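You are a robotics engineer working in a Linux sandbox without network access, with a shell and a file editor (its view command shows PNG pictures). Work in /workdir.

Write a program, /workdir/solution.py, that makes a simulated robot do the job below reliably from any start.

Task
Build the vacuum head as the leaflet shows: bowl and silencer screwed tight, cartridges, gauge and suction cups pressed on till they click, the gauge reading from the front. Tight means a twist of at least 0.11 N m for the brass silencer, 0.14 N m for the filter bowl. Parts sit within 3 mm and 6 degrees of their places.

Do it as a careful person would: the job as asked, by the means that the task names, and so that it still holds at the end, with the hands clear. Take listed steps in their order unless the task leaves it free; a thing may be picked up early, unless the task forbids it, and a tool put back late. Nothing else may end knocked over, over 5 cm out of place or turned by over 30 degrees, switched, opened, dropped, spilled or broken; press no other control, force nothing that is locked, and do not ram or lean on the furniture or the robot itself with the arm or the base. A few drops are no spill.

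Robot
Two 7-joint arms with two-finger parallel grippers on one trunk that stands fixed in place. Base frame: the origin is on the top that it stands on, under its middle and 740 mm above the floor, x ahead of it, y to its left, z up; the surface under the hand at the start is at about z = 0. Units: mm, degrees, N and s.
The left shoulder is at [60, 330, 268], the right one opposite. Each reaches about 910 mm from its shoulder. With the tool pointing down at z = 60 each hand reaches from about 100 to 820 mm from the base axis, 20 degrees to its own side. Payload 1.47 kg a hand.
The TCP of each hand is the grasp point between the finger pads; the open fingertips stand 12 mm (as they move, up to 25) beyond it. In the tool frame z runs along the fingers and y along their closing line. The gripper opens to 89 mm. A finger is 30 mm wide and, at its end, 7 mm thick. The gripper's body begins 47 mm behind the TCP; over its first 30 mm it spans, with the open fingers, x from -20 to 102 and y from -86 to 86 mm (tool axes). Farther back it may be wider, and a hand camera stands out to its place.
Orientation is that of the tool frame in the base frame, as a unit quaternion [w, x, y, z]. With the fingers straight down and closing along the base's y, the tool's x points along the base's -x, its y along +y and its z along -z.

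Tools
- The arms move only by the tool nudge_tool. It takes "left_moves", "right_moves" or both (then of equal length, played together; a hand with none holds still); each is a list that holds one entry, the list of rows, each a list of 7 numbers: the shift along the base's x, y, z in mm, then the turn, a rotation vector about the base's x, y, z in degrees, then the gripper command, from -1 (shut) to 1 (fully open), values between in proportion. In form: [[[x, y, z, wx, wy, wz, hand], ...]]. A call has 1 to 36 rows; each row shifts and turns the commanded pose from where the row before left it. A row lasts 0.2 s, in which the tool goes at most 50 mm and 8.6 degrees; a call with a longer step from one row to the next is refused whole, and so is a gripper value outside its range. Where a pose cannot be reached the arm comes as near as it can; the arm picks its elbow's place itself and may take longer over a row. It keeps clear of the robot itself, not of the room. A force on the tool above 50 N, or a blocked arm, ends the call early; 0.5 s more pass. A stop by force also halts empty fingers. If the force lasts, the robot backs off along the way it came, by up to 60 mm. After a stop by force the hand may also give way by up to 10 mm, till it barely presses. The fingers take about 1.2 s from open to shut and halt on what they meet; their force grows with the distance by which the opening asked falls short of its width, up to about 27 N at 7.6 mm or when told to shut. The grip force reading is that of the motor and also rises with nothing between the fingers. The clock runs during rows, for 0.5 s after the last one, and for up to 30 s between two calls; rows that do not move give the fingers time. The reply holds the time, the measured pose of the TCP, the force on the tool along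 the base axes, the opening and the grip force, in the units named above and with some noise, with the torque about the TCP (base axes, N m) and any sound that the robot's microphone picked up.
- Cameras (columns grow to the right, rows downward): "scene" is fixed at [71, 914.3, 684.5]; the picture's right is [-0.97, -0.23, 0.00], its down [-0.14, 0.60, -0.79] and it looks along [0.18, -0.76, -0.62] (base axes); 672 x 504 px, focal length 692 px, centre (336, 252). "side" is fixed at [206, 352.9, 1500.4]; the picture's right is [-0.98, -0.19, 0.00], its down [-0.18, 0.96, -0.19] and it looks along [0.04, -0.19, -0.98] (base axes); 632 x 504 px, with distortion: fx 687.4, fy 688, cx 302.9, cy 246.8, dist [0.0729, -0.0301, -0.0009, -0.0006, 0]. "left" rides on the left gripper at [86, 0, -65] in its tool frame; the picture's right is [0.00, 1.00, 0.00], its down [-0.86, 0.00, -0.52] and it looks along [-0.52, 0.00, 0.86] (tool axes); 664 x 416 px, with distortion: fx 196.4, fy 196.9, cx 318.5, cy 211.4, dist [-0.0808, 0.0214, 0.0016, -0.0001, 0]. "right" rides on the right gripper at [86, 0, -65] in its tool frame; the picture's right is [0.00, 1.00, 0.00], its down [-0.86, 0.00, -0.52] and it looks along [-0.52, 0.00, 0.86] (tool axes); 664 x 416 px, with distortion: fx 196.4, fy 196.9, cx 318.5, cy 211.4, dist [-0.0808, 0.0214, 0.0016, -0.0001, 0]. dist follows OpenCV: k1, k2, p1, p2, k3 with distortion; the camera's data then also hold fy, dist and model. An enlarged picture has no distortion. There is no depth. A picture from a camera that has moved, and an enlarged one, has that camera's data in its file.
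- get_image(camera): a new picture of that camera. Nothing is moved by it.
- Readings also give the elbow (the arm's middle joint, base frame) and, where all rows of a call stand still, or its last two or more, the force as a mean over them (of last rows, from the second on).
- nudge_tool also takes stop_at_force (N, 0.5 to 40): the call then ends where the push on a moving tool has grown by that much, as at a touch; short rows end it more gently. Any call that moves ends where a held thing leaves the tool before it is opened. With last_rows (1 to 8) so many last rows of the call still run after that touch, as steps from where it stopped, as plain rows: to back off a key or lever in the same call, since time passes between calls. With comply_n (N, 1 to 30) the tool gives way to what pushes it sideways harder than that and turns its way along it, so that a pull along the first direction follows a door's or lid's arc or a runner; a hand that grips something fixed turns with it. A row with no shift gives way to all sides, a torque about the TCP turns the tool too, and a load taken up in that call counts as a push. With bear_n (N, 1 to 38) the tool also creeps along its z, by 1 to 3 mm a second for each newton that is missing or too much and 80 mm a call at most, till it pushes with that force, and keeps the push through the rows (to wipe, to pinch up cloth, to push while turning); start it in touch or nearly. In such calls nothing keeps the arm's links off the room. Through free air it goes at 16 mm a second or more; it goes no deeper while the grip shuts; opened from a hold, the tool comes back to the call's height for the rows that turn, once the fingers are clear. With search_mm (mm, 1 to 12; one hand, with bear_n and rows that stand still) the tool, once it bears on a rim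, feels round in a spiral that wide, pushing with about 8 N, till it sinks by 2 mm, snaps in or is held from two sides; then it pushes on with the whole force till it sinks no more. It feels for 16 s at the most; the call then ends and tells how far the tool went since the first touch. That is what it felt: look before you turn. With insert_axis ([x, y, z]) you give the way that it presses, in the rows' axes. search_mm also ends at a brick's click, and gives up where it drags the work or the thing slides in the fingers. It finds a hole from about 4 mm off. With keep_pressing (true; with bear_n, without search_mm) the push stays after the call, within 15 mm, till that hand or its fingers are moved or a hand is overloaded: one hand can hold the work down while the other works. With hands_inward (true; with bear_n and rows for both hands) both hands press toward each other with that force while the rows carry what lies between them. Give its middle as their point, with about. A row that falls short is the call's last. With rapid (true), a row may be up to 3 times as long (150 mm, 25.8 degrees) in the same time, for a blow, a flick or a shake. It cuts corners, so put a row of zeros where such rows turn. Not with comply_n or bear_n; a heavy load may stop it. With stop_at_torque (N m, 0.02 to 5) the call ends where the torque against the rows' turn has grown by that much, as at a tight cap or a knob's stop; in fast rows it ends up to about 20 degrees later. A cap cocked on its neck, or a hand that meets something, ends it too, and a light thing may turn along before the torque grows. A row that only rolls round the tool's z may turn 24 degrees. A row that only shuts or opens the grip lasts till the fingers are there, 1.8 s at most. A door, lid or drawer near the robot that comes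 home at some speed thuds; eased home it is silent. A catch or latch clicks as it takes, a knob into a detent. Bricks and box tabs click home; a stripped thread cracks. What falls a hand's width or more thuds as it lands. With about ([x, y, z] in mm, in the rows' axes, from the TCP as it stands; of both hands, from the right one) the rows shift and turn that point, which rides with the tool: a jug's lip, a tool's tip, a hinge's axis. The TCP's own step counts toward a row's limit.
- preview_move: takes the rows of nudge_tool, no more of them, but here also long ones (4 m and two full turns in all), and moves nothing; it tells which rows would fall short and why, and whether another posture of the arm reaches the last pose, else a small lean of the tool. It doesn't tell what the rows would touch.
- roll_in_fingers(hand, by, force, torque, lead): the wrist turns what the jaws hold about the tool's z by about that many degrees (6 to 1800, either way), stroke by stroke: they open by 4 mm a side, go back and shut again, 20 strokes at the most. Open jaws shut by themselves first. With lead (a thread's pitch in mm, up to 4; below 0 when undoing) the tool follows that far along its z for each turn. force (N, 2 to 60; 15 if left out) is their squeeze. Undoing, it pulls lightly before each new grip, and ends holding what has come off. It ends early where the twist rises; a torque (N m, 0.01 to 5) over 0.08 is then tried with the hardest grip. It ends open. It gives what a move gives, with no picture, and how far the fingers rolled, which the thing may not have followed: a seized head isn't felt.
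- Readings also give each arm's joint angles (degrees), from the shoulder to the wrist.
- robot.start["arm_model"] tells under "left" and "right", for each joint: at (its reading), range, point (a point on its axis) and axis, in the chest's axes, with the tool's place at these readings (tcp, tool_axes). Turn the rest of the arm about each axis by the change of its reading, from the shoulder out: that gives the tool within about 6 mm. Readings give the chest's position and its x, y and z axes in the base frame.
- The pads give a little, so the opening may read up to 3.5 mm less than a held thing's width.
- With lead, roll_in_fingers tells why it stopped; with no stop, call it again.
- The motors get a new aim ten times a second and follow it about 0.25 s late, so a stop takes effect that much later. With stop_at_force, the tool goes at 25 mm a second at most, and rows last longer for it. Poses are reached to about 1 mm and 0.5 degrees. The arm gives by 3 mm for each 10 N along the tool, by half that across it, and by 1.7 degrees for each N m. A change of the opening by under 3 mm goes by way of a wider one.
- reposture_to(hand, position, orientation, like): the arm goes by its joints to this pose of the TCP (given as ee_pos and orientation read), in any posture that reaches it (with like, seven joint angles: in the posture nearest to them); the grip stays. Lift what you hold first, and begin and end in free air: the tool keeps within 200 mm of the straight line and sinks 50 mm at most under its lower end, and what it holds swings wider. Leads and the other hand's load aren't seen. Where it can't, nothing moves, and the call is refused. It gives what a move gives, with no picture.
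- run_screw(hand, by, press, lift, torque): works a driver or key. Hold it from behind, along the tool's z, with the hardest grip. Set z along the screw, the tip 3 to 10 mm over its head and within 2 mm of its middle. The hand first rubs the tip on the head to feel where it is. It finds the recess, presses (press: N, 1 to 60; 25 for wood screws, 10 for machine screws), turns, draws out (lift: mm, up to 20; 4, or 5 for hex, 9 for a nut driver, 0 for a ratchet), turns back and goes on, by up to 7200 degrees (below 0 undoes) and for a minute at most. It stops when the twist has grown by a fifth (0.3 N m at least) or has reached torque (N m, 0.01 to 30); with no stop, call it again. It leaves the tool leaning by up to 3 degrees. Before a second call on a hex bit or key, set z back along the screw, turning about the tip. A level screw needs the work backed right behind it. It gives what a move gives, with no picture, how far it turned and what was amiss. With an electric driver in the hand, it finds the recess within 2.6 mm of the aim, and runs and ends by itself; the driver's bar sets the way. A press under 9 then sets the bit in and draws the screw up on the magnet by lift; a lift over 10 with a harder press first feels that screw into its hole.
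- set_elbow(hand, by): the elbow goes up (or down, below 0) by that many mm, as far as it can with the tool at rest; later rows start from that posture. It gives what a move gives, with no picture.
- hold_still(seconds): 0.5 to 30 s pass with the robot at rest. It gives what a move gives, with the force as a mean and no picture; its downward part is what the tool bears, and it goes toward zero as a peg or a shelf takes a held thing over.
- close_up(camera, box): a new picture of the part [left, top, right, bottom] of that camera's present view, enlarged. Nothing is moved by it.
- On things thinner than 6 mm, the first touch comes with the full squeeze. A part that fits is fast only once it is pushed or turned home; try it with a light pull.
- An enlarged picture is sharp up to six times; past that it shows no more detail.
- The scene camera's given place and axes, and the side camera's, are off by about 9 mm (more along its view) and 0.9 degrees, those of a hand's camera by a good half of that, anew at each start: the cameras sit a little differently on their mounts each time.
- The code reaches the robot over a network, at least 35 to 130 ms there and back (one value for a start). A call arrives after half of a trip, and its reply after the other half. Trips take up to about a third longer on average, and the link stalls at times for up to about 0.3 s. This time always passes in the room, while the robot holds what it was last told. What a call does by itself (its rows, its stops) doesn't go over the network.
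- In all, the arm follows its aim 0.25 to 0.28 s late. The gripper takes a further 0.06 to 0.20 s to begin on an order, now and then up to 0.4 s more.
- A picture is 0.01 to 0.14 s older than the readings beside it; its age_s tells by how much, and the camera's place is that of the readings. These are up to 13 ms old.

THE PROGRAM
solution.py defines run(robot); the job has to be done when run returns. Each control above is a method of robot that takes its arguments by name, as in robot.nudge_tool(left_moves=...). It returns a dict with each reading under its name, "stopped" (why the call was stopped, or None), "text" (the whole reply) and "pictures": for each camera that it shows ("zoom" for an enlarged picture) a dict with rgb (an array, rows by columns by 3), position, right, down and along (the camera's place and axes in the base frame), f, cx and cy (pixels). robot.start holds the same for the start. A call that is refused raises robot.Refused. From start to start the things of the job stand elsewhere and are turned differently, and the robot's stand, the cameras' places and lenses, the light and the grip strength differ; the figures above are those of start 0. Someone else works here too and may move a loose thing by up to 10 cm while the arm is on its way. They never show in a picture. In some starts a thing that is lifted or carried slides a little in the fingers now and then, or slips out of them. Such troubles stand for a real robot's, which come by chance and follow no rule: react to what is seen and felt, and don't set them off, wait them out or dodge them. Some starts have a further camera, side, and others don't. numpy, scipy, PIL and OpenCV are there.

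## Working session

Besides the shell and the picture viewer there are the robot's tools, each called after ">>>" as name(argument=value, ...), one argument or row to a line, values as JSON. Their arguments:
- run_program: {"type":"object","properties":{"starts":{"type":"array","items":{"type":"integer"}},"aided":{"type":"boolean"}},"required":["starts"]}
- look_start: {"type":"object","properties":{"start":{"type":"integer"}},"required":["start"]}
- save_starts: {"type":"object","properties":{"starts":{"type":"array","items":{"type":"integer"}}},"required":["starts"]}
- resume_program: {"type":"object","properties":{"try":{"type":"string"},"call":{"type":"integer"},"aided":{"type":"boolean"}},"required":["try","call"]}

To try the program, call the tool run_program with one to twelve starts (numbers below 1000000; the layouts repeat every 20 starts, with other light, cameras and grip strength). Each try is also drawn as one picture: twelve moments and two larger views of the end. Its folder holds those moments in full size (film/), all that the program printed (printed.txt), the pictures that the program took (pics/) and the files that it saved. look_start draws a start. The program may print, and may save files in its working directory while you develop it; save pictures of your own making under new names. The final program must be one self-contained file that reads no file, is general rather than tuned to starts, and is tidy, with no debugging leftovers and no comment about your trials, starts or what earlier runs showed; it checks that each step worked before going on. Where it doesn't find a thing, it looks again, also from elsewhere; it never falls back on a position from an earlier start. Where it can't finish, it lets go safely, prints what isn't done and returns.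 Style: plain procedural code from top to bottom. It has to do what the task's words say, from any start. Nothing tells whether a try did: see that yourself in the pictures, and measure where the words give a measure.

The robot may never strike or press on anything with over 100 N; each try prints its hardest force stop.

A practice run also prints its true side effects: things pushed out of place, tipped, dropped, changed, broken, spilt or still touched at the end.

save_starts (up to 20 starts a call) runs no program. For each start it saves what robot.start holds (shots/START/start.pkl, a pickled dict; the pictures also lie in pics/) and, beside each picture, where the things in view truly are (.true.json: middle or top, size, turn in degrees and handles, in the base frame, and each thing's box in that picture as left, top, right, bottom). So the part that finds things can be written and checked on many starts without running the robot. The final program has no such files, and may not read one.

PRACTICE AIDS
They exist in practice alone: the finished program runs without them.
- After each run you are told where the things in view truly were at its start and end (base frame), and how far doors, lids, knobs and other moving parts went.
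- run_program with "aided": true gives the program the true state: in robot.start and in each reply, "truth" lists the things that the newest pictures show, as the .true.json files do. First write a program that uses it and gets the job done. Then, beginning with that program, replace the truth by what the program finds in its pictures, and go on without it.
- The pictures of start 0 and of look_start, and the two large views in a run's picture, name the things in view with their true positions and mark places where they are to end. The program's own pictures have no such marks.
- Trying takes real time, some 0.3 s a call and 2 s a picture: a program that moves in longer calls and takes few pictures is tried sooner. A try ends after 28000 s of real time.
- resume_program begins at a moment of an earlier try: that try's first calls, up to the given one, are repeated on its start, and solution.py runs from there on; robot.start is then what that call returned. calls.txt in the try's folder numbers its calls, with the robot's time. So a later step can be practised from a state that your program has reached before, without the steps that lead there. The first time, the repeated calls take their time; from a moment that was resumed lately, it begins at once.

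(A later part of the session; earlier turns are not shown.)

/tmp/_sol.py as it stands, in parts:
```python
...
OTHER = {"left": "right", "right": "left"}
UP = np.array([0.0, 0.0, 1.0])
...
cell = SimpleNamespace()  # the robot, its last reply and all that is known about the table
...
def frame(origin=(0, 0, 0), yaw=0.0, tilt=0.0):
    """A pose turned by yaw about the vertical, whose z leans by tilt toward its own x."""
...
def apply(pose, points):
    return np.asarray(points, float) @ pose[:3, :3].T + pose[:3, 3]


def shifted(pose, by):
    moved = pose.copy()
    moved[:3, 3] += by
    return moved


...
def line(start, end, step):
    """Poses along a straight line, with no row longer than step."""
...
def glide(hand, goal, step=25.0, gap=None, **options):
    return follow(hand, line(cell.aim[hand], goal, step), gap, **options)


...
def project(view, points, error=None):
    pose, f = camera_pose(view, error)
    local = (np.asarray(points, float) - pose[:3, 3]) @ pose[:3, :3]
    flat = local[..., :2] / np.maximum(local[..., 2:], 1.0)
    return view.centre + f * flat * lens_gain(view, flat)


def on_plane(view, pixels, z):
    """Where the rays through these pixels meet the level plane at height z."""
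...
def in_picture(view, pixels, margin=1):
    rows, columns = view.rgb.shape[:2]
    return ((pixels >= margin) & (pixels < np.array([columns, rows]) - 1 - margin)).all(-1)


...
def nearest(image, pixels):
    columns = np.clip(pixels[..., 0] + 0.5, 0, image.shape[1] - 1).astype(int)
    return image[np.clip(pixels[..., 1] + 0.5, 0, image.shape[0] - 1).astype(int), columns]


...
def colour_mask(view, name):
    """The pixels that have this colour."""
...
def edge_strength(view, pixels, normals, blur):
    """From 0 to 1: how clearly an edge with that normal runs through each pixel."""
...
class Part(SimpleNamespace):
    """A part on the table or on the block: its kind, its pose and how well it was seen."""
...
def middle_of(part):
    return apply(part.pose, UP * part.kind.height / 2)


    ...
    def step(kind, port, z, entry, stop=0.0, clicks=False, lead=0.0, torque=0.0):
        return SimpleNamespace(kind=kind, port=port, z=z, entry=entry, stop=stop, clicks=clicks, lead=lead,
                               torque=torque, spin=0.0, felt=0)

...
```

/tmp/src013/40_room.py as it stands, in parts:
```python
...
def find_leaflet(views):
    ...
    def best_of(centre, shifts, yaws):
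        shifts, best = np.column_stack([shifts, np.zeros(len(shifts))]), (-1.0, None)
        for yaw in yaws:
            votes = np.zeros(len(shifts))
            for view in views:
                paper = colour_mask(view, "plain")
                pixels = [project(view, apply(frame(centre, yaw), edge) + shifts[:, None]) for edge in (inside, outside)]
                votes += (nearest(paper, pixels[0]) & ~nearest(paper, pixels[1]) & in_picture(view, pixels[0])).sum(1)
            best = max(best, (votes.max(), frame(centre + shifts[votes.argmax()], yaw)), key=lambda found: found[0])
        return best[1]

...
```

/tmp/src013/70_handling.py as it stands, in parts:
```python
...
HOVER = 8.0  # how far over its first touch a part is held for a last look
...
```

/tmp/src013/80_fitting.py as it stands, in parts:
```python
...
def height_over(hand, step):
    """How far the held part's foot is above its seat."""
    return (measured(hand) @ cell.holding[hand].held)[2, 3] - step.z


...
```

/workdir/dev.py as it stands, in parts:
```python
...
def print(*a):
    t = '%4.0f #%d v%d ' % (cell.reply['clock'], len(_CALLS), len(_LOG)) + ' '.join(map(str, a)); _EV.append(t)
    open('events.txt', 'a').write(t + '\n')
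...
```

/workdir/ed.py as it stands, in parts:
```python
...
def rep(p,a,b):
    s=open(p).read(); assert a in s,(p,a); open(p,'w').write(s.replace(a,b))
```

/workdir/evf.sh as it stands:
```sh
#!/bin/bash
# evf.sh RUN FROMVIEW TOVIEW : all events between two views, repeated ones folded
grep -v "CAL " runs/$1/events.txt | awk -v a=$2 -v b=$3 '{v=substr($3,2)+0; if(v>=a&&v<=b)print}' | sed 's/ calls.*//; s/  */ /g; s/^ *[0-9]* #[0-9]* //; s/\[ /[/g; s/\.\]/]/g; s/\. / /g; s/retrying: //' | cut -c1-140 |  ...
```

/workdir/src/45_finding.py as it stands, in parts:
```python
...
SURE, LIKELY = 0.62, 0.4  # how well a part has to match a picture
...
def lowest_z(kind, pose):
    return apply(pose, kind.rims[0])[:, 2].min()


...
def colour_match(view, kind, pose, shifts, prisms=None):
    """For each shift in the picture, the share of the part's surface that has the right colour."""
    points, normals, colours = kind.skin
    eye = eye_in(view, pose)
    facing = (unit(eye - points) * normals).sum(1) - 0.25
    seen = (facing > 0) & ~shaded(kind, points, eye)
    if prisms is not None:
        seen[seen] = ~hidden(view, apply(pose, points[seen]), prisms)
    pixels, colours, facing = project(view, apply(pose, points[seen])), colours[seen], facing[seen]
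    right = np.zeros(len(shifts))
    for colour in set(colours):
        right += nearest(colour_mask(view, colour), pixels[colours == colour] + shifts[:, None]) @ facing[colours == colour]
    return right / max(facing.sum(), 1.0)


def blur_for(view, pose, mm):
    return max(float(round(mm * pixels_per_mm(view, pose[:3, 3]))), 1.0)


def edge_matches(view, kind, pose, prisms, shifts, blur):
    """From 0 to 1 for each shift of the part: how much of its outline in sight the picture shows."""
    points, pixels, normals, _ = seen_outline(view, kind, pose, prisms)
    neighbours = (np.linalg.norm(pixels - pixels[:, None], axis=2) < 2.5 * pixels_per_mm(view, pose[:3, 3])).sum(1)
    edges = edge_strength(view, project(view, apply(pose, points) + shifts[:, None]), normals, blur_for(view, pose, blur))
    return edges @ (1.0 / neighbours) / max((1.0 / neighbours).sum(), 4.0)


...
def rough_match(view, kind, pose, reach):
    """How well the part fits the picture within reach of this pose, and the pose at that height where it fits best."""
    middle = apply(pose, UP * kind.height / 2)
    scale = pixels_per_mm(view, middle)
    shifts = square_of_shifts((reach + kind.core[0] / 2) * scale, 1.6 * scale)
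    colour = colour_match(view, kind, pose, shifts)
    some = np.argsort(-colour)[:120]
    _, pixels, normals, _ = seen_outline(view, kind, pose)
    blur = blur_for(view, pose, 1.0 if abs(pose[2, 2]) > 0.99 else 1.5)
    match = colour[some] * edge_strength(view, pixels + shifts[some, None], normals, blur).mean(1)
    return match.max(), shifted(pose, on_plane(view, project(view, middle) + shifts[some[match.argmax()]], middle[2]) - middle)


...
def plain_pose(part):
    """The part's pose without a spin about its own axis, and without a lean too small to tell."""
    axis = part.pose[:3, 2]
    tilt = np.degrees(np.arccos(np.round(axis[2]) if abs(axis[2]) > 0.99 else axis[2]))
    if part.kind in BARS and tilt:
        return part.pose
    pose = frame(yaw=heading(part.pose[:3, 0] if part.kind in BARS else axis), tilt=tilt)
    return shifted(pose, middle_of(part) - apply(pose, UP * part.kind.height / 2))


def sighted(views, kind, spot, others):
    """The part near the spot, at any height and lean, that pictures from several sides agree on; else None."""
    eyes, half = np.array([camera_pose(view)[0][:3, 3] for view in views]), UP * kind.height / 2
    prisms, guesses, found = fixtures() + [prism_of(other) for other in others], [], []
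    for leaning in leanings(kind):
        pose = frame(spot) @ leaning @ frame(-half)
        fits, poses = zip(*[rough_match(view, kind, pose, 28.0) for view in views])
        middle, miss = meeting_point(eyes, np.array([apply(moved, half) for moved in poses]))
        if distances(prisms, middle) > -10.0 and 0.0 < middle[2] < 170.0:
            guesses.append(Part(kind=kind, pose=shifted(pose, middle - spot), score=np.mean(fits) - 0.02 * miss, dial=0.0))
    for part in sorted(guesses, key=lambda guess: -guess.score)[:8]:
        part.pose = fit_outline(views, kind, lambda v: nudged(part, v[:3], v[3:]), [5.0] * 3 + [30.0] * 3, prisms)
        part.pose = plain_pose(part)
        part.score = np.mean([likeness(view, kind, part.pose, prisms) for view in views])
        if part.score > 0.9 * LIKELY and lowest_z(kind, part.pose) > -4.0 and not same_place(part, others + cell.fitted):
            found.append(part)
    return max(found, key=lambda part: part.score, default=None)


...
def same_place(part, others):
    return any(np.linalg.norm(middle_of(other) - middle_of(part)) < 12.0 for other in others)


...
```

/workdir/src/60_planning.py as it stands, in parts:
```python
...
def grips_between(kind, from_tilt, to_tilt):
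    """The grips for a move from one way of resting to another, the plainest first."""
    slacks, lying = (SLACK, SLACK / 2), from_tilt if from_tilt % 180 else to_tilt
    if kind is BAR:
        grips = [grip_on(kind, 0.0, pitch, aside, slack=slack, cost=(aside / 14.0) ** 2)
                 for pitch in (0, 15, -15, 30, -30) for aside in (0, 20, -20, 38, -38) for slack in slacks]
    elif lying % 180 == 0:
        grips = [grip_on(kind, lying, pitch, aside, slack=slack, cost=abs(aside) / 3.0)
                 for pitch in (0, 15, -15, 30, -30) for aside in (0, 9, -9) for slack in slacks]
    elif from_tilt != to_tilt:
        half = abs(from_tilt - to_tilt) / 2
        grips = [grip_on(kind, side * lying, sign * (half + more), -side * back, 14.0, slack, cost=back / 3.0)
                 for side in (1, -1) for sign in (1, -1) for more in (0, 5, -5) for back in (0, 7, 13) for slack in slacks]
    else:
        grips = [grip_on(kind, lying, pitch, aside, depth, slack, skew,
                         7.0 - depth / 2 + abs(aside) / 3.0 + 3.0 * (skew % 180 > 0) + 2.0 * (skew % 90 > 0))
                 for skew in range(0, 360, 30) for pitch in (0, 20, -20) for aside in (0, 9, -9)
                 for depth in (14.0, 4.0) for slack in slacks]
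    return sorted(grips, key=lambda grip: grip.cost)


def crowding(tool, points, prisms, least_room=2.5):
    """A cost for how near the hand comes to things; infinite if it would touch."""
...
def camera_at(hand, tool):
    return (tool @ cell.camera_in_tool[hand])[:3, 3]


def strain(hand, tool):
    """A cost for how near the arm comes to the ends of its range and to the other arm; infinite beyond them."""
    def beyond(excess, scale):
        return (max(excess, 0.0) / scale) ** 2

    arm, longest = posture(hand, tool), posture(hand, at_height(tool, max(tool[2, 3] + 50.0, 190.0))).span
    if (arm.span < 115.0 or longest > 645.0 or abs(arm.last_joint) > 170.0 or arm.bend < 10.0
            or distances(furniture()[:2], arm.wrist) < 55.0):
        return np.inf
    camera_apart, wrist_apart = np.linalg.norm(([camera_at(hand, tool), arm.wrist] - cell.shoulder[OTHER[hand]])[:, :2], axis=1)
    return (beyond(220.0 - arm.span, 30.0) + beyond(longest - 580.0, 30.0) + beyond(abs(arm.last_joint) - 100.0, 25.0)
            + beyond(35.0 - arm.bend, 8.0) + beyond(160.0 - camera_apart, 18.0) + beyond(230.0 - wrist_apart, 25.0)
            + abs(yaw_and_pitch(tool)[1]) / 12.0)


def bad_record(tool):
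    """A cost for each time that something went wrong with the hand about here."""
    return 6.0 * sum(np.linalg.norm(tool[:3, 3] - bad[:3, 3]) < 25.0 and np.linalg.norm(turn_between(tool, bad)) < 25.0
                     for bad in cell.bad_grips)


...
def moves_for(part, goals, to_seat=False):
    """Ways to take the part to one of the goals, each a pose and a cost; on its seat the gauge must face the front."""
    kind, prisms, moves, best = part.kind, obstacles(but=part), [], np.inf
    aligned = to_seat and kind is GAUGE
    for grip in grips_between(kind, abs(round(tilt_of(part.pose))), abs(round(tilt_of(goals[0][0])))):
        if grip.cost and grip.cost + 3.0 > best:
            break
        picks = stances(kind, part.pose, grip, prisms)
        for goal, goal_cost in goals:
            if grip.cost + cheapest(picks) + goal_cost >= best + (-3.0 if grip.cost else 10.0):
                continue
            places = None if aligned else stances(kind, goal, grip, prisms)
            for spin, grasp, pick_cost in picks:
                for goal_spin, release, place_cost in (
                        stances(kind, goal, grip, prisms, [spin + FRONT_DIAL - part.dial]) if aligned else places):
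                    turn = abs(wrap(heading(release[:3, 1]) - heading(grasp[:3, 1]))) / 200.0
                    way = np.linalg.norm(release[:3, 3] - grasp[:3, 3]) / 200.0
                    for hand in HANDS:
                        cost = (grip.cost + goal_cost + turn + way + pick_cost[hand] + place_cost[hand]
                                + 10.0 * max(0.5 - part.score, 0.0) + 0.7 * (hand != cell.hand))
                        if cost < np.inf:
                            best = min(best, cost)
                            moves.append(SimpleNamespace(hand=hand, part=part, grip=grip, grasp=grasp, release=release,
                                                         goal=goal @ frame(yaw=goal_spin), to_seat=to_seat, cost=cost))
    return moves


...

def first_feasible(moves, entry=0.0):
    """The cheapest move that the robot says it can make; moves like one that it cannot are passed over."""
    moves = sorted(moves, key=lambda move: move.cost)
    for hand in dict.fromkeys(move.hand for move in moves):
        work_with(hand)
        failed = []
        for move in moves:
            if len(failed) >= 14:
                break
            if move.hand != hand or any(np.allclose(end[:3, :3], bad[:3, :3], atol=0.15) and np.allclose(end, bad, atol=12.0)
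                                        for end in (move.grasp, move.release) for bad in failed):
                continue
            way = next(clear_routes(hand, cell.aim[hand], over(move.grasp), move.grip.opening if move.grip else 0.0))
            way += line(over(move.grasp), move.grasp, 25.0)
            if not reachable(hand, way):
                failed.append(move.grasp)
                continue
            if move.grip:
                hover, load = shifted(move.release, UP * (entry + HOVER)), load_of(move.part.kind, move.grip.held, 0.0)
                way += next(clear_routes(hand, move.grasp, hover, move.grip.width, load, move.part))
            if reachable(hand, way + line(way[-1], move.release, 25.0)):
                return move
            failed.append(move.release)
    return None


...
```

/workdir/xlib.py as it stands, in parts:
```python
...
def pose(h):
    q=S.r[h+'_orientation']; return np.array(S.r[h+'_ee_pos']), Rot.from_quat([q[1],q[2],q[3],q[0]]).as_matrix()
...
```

```bash
cd /workdir && N=40 ./evf.sh 013_start209 0 400 | cut -c1-130 | grep -v "SEAT .* felt 1" | head -40
```

```text
v12 PLAN filter element left seat=1 cost 2.2 at [408 271 18] tilt 0 grasp [-20 0] release [-15 0]
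v14 CHAOS filter element let go at [408 271 178]
v14 dropped on purpose
v15 PLAN filter element left seat=1 cost 2.2 at [407 271 18] tilt 0 grasp [-64 0] release [-60 0]
v18 EXAMINE filter element [407 271 18] -> [407 271 18] tilt 180 score 0.57 | true [406 270 18] 0 19s
v18 PLAN filter element right seat=0 cost 22.2 at [407 271 18] tilt 180 grasp [10 50] release [-60 -40]
v20 SETDOWN right [279 -225 12] -90
v21 SLID filter element [0 0 0] tilt 0.0 gap 23.1 TRUE off [-0.6 0.2 -0.9] tilt 90
v22 PLAN filter element right seat=0 cost 12.1 at [271 -208 12] tilt 90 grasp [119 -40] release [15 50]
v24 SETDOWN right [420 270 0] 0
v25 SLID filter element [-0.9 -0 3.6] tilt 0.4 gap 23.1 TRUE off [0.6 -0.5 -0.5] tilt 180
v26 PLAN filter element left seat=1 cost 2.7 at [419 269 18] tilt 0 grasp [-50 0] release [-45 0]
v29 SLID filter element [0 0 0] tilt -0.0 gap 23.0 TRUE off [-0.1 0.5 0.1] tilt 180
v30 PLAN silencer left seat=1 cost 1.0 at [274 -17 34] tilt 0 grasp [-95 0] release [-90 0]
v32 CHAOS silencer let go at [398 -29 126]
v33 SEAT silencer felt 0 height None
v34 PLAN silencer right seat=0 cost 24.8 at [325 91 11] tilt 91 grasp [-14 20] release [120 20]
v36 SETDOWN right [408 250 12] 91
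v37 PLAN silencer left seat=0 cost 12.2 at [421 271 11] tilt 91 grasp [60 -40] release [-15 50]
v39 SETDOWN left [270 -210 0] 0
v41 PLAN silencer left seat=1 cost 1.3 at [271 -210 24] tilt 0 grasp [-126 0] release [-120 0]
v47 PLAN filter bowl left seat=1 cost 2.0 at [505 437 22] tilt 0 grasp [0 0] release [-0 0]
v49 CHAOS filter bowl let go at [465 163 216]
v55 EXAMINE filter bowl [439 62 70] -> | true 21s
v58 EXAMINE filter bowl [471 158 48] -> | true 20s
v61 EXAMINE filter bowl [383 -20 70] -> | true 20s
v78 EXAMINE filter bowl [261 -82 20] -> | true 17s
v81 EXAMINE filter bowl [387 -64 70] -> | true 20s
v84 EXAMINE filter bowl [368 161 45] -> | true 24s
v84 PLAN filter bowl None
v84 UNTANGLE left [-32.8, -11.6, -21.2, 130.8, -4.5, 60.2, 3.6]
v84 UNTANGLE right [-174.8, 20.0, 124.5, 130.5, -18.7, 62.0, 15.4]
v101 EXAMINE filter bowl [258 -74 20] -> | true 16s
v104 EXAMINE filter bowl [390 -74 70] -> | true 18s
v107 EXAMINE filter bowl [452 37 70] -> | true 18s
v113 EXAMINE filter bowl [460 157 55] -> | true 17s
v116 EXAMINE filter bowl [392 -45 70] -> | true 19s
v119 EXAMINE filter bowl [441 59 70] -> | true 19s
```

```bash
cd /workdir && cat > /tmp/a.py <<'E'
from ed import rep
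rep('src/45_finding.py','''    """The part's pose without a spin about its own axis, and without a lean too small to tell."""
    axis = part.pose[:3, 2]
''','''    """The part's pose without a spin about its own axis or a lean too small to tell, and upright if both ends are alike."""
    axis = part.pose[:3, 2] * (-1.0 if part.pose[2, 2] < 0 and 180.0 not in part.kind.tilts else 1.0)
''')
rep('src/45_finding.py','''"""The part's pose without a spin about its own axis or a lean too small to tell, and upright if both ends are alike."""''',
'''"""The part's pose without a spin about its axis or a slight lean; upright if both its ends are alike."""''')
rep('src/40_room.py','''                pixels = [project(view, apply(frame(centre, yaw), edge) + shifts[:, None]) for edge in (inside, outside)]
                votes += (nearest(paper, pixels[0]) & ~nearest(paper, pixels[1]) & in_picture(view, pixels[0])).sum(1)
''','''                on, off = (project(view, apply(frame(centre, yaw), rim) + shifts[:, None]) for rim in (inside, outside))
                votes += (nearest(paper, on) & ~nearest(paper, off) & in_picture(view, on)).sum(1)
''')
rep('src/45_finding.py','''        right += nearest(colour_mask(view, colour), pixels[colours == colour] + shifts[:, None]) @ facing[colours == colour]
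''','''        these = colours == colour
        right += nearest(colour_mask(view, colour), pixels[these] + shifts[:, None]) @ facing[these]
''')
rep('src/45_finding.py','''    edges = edge_strength(view, project(view, apply(pose, points) + shifts[:, None]), normals, blur_for(view, pose, blur))
''','''    moved = project(view, apply(pose, points) + shifts[:, None])
    edges = edge_strength(view, moved, normals, blur_for(view, pose, blur))
''')
rep('src/45_finding.py','''    return match.max(), shifted(pose, on_plane(view, project(view, middle) + shifts[some[match.argmax()]], middle[2]) - middle)
''','''    best = on_plane(view, project(view, middle) + shifts[some[match.argmax()]], middle[2])
    return match.max(), shifted(pose, best - middle)
''')
rep('src/45_finding.py','''            guesses.append(Part(kind=kind, pose=shifted(pose, middle - spot), score=np.mean(fits) - 0.02 * miss, dial=0.0))
''','''            score = np.mean(fits) - 0.02 * miss
            guesses.append(Part(kind=kind, pose=shifted(pose, middle - spot), score=score, dial=0.0))
''')
rep('src/45_finding.py','''        if part.score > 0.9 * LIKELY and lowest_z(kind, part.pose) > -4.0 and not same_place(part, others + cell.fitted):
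''','''        possible = lowest_z(kind, part.pose) > -4.0 and not same_place(part, others + cell.fitted)
        if possible and part.score > 0.9 * LIKELY:
''')
rep('src/60_planning.py','''                 for side in (1, -1) for sign in (1, -1) for more in (0, 5, -5) for back in (0, 7, 13) for slack in slacks]
''','''                 for side in (1, -1) for sign in (1, -1) for more in (0, 5, -5) for back in (0, 7, 13)
                 for slack in slacks]
''')
rep('src/60_planning.py','''    camera_apart, wrist_apart = np.linalg.norm(([camera_at(hand, tool), arm.wrist] - cell.shoulder[OTHER[hand]])[:, :2], axis=1)
''','''    from_other = [camera_at(hand, tool), arm.wrist] - cell.shoulder[OTHER[hand]]
    camera_apart, wrist_apart = np.linalg.norm(from_other[:, :2], axis=1)
''')
rep('src/60_planning.py','''                            moves.append(SimpleNamespace(hand=hand, part=part, grip=grip, grasp=grasp, release=release,
                                                         goal=goal @ frame(yaw=goal_spin), to_seat=to_seat, cost=cost))
''','''                            moves.append(SimpleNamespace(hand=hand, part=part, grip=grip, grasp=grasp, release=release,
                                                         goal=goal @ frame(yaw=goal_spin), to_seat=to_seat, cost=cost))
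''')
E
python3 - < /tmp/a.py; awk 'length>120{print FILENAME":"FNR": "$0}' src/*.py
```

```text
src/60_planning.py:128:     """Strokes of the fingertips, each a start, a shift and a cost, that draw a part into the open or push a bar flat."""
src/60_planning.py:153:             near = max(crowding(pose, points, prisms) for pose in [grasp] + line(grasp, release, 30.0)) + bad_record(grasp)
src/60_planning.py:155:             moves += [SimpleNamespace(hand=hand, part=part, grip=None, grasp=grasp, release=release, to_seat=False, cost=total)
src/60_planning.py:174:             if move.hand != hand or any(np.allclose(end[:3, :3], bad[:3, :3], atol=0.15) and np.allclose(end, bad, atol=12.0)
src/60_planning.py:232:     """A move that stands one of these parts on a free spot; else one that lays it there, or takes it there as it lies."""
src/70_handling.py:52:         if part.kind is move.part.kind and np.linalg.norm(middle_of(part) - middle) < 8.0 and part.pose[:3, 2] @ axis > 0.96:
src/80_fitting.py:103:     return glide(hand, shifted(cell.aim[hand], UP * (step.entry + HOVER - height_over(hand, step))), 1.5, stop_at_force=6.0)
src/80_fitting.py:157:     """Works on the part at its seat till both the feel and the picture say that it is fast; False if it is not there."""
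```

```bash
cd /workdir && cat > /tmp/a.py <<'E'
from ed import rep
p='src/60_planning.py'
rep(p,'"""Strokes of the fingertips, each a start, a shift and a cost, that draw a part into the open or push a bar flat."""','"""Fingertip strokes, each a start, a shift and a cost, that draw a part into the open or push a bar flat."""')
rep(p,'''            near = max(crowding(pose, points, prisms) for pose in [grasp] + line(grasp, release, 30.0)) + bad_record(grasp)
''','''            stroke = [grasp] + line(grasp, release, 30.0)
            near = max(crowding(pose, points, prisms) for pose in stroke) + bad_record(grasp)
''')
rep(p,'''            moves += [SimpleNamespace(hand=hand, part=part, grip=None, grasp=grasp, release=release, to_seat=False, cost=total)
                      for hand, total in costs.items() if total < np.inf]
''','''            moves += [SimpleNamespace(hand=hand, part=part, grip=None, grasp=grasp, release=release, to_seat=False,
                                      cost=total) for hand, total in costs.items() if total < np.inf]
''')
rep(p,'''            if move.hand != hand or any(np.allclose(end[:3, :3], bad[:3, :3], atol=0.15) and np.allclose(end, bad, atol=12.0)
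                                        for end in (move.grasp, move.release) for bad in failed):
''','''            if move.hand != hand or any(alike(end, bad) for end in (move.grasp, move.release) for bad in failed):
''')
rep(p,'''def first_feasible(moves, entry=0.0):''','''def alike(pose, other):
    return np.allclose(pose[:3, :3], other[:3, :3], atol=0.15) and np.allclose(pose, other, atol=12.0)


def first_feasible(moves, entry=0.0):''')
rep(p,'"""A move that stands one of these parts on a free spot; else one that lays it there, or takes it there as it lies."""','"""A move that stands one of these parts on a free spot, else lays it there, else takes it there as it lies."""')
rep('src/70_handling.py','''        if part.kind is move.part.kind and np.linalg.norm(middle_of(part) - middle) < 8.0 and part.pose[:3, 2] @ axis > 0.96:
''','''        unmoved = np.linalg.norm(middle_of(part) - middle) < 8.0 and part.pose[:3, 2] @ axis > 0.96
        if unmoved and part.kind is move.part.kind:
''')
rep('src/80_fitting.py','''    return glide(hand, shifted(cell.aim[hand], UP * (step.entry + HOVER - height_over(hand, step))), 1.5, stop_at_force=6.0)
''','''    clear = shifted(cell.aim[hand], UP * (step.entry + HOVER - height_over(hand, step)))
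    return glide(hand, clear, 1.5, stop_at_force=6.0)
''')
rep('src/80_fitting.py','"""Works on the part at its seat till both the feel and the picture say that it is fast; False if it is not there."""','"""Works on the part at its seat till the feel and the picture say that it is fast; False if it is not there."""')
E
python3 - < /tmp/a.py; awk 'length>120{print FILENAME":"FNR": "$0}' src/*.py; cat > /tmp/unused.py <<'E'
import ast,glob,re,collections
code=''.join(open(f).read() for f in sorted(glob.glob('/workdir/src/*.py')))
t=ast.parse(code)
names=collections.Counter(n.id for n in ast.walk(t) if isinstance(n,ast.Name) and isinstance(n.ctx,ast.Load))
defs=[n.name for n in t.body if isinstance(n,(ast.FunctionDef,ast.ClassDef))]+[x.id for n in t.body if isinstance(n,ast.Assign) for tt in n.targets for x in ast.walk(tt) if isinstance(x,ast.Name)]
print('unused',[d for d in defs if not names[d]], 'dups',[d for d,c in collections.Counter(defs).items() if c>1])
import builtins
allstores={n.id for n in ast.walk(t) if isinstance(n,ast.Name) and isinstance(n.ctx,ast.Store)}|{a.arg for n in ast.walk(t) if isinstance(n,ast.arguments) for a in n.args+n.kwonlyargs+([n.kwarg] if n.kwarg else [])+([n.vararg] if n.vararg else [])}|{n.name for n in ast.walk(t) if isinstance(n,(ast.FunctionDef,ast.ClassDef,ast.ExceptHandler))}|{a.asname or a.name for n in ast.walk(t) if isinstance(n,(ast.Import,ast.ImportFrom)) for a in n.names}
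print('undefined',[n for n in names if n not in allstores and not hasattr(builtins,n)])
for f in [n for n in ast.walk(t) if isinstance(n,ast.FunctionDef)]:
    loads={n.id for n in ast.walk(f) if isinstance(n,ast.Name) and isinstance(n.ctx,ast.Load)}
    st={n.id for n in ast.walk(f) if isinstance(n,ast.Name) and isinstance(n.ctx,ast.Store)}|{a.arg for a in f.args.args}
    u=[s for s in st-loads if s!='_']
    if u: print(f.name,u)
E
python3 /tmp/unused.py; ./build.sh dev
```

```text
unused ['run'] dups []
undefined []
2128 solution.py
```

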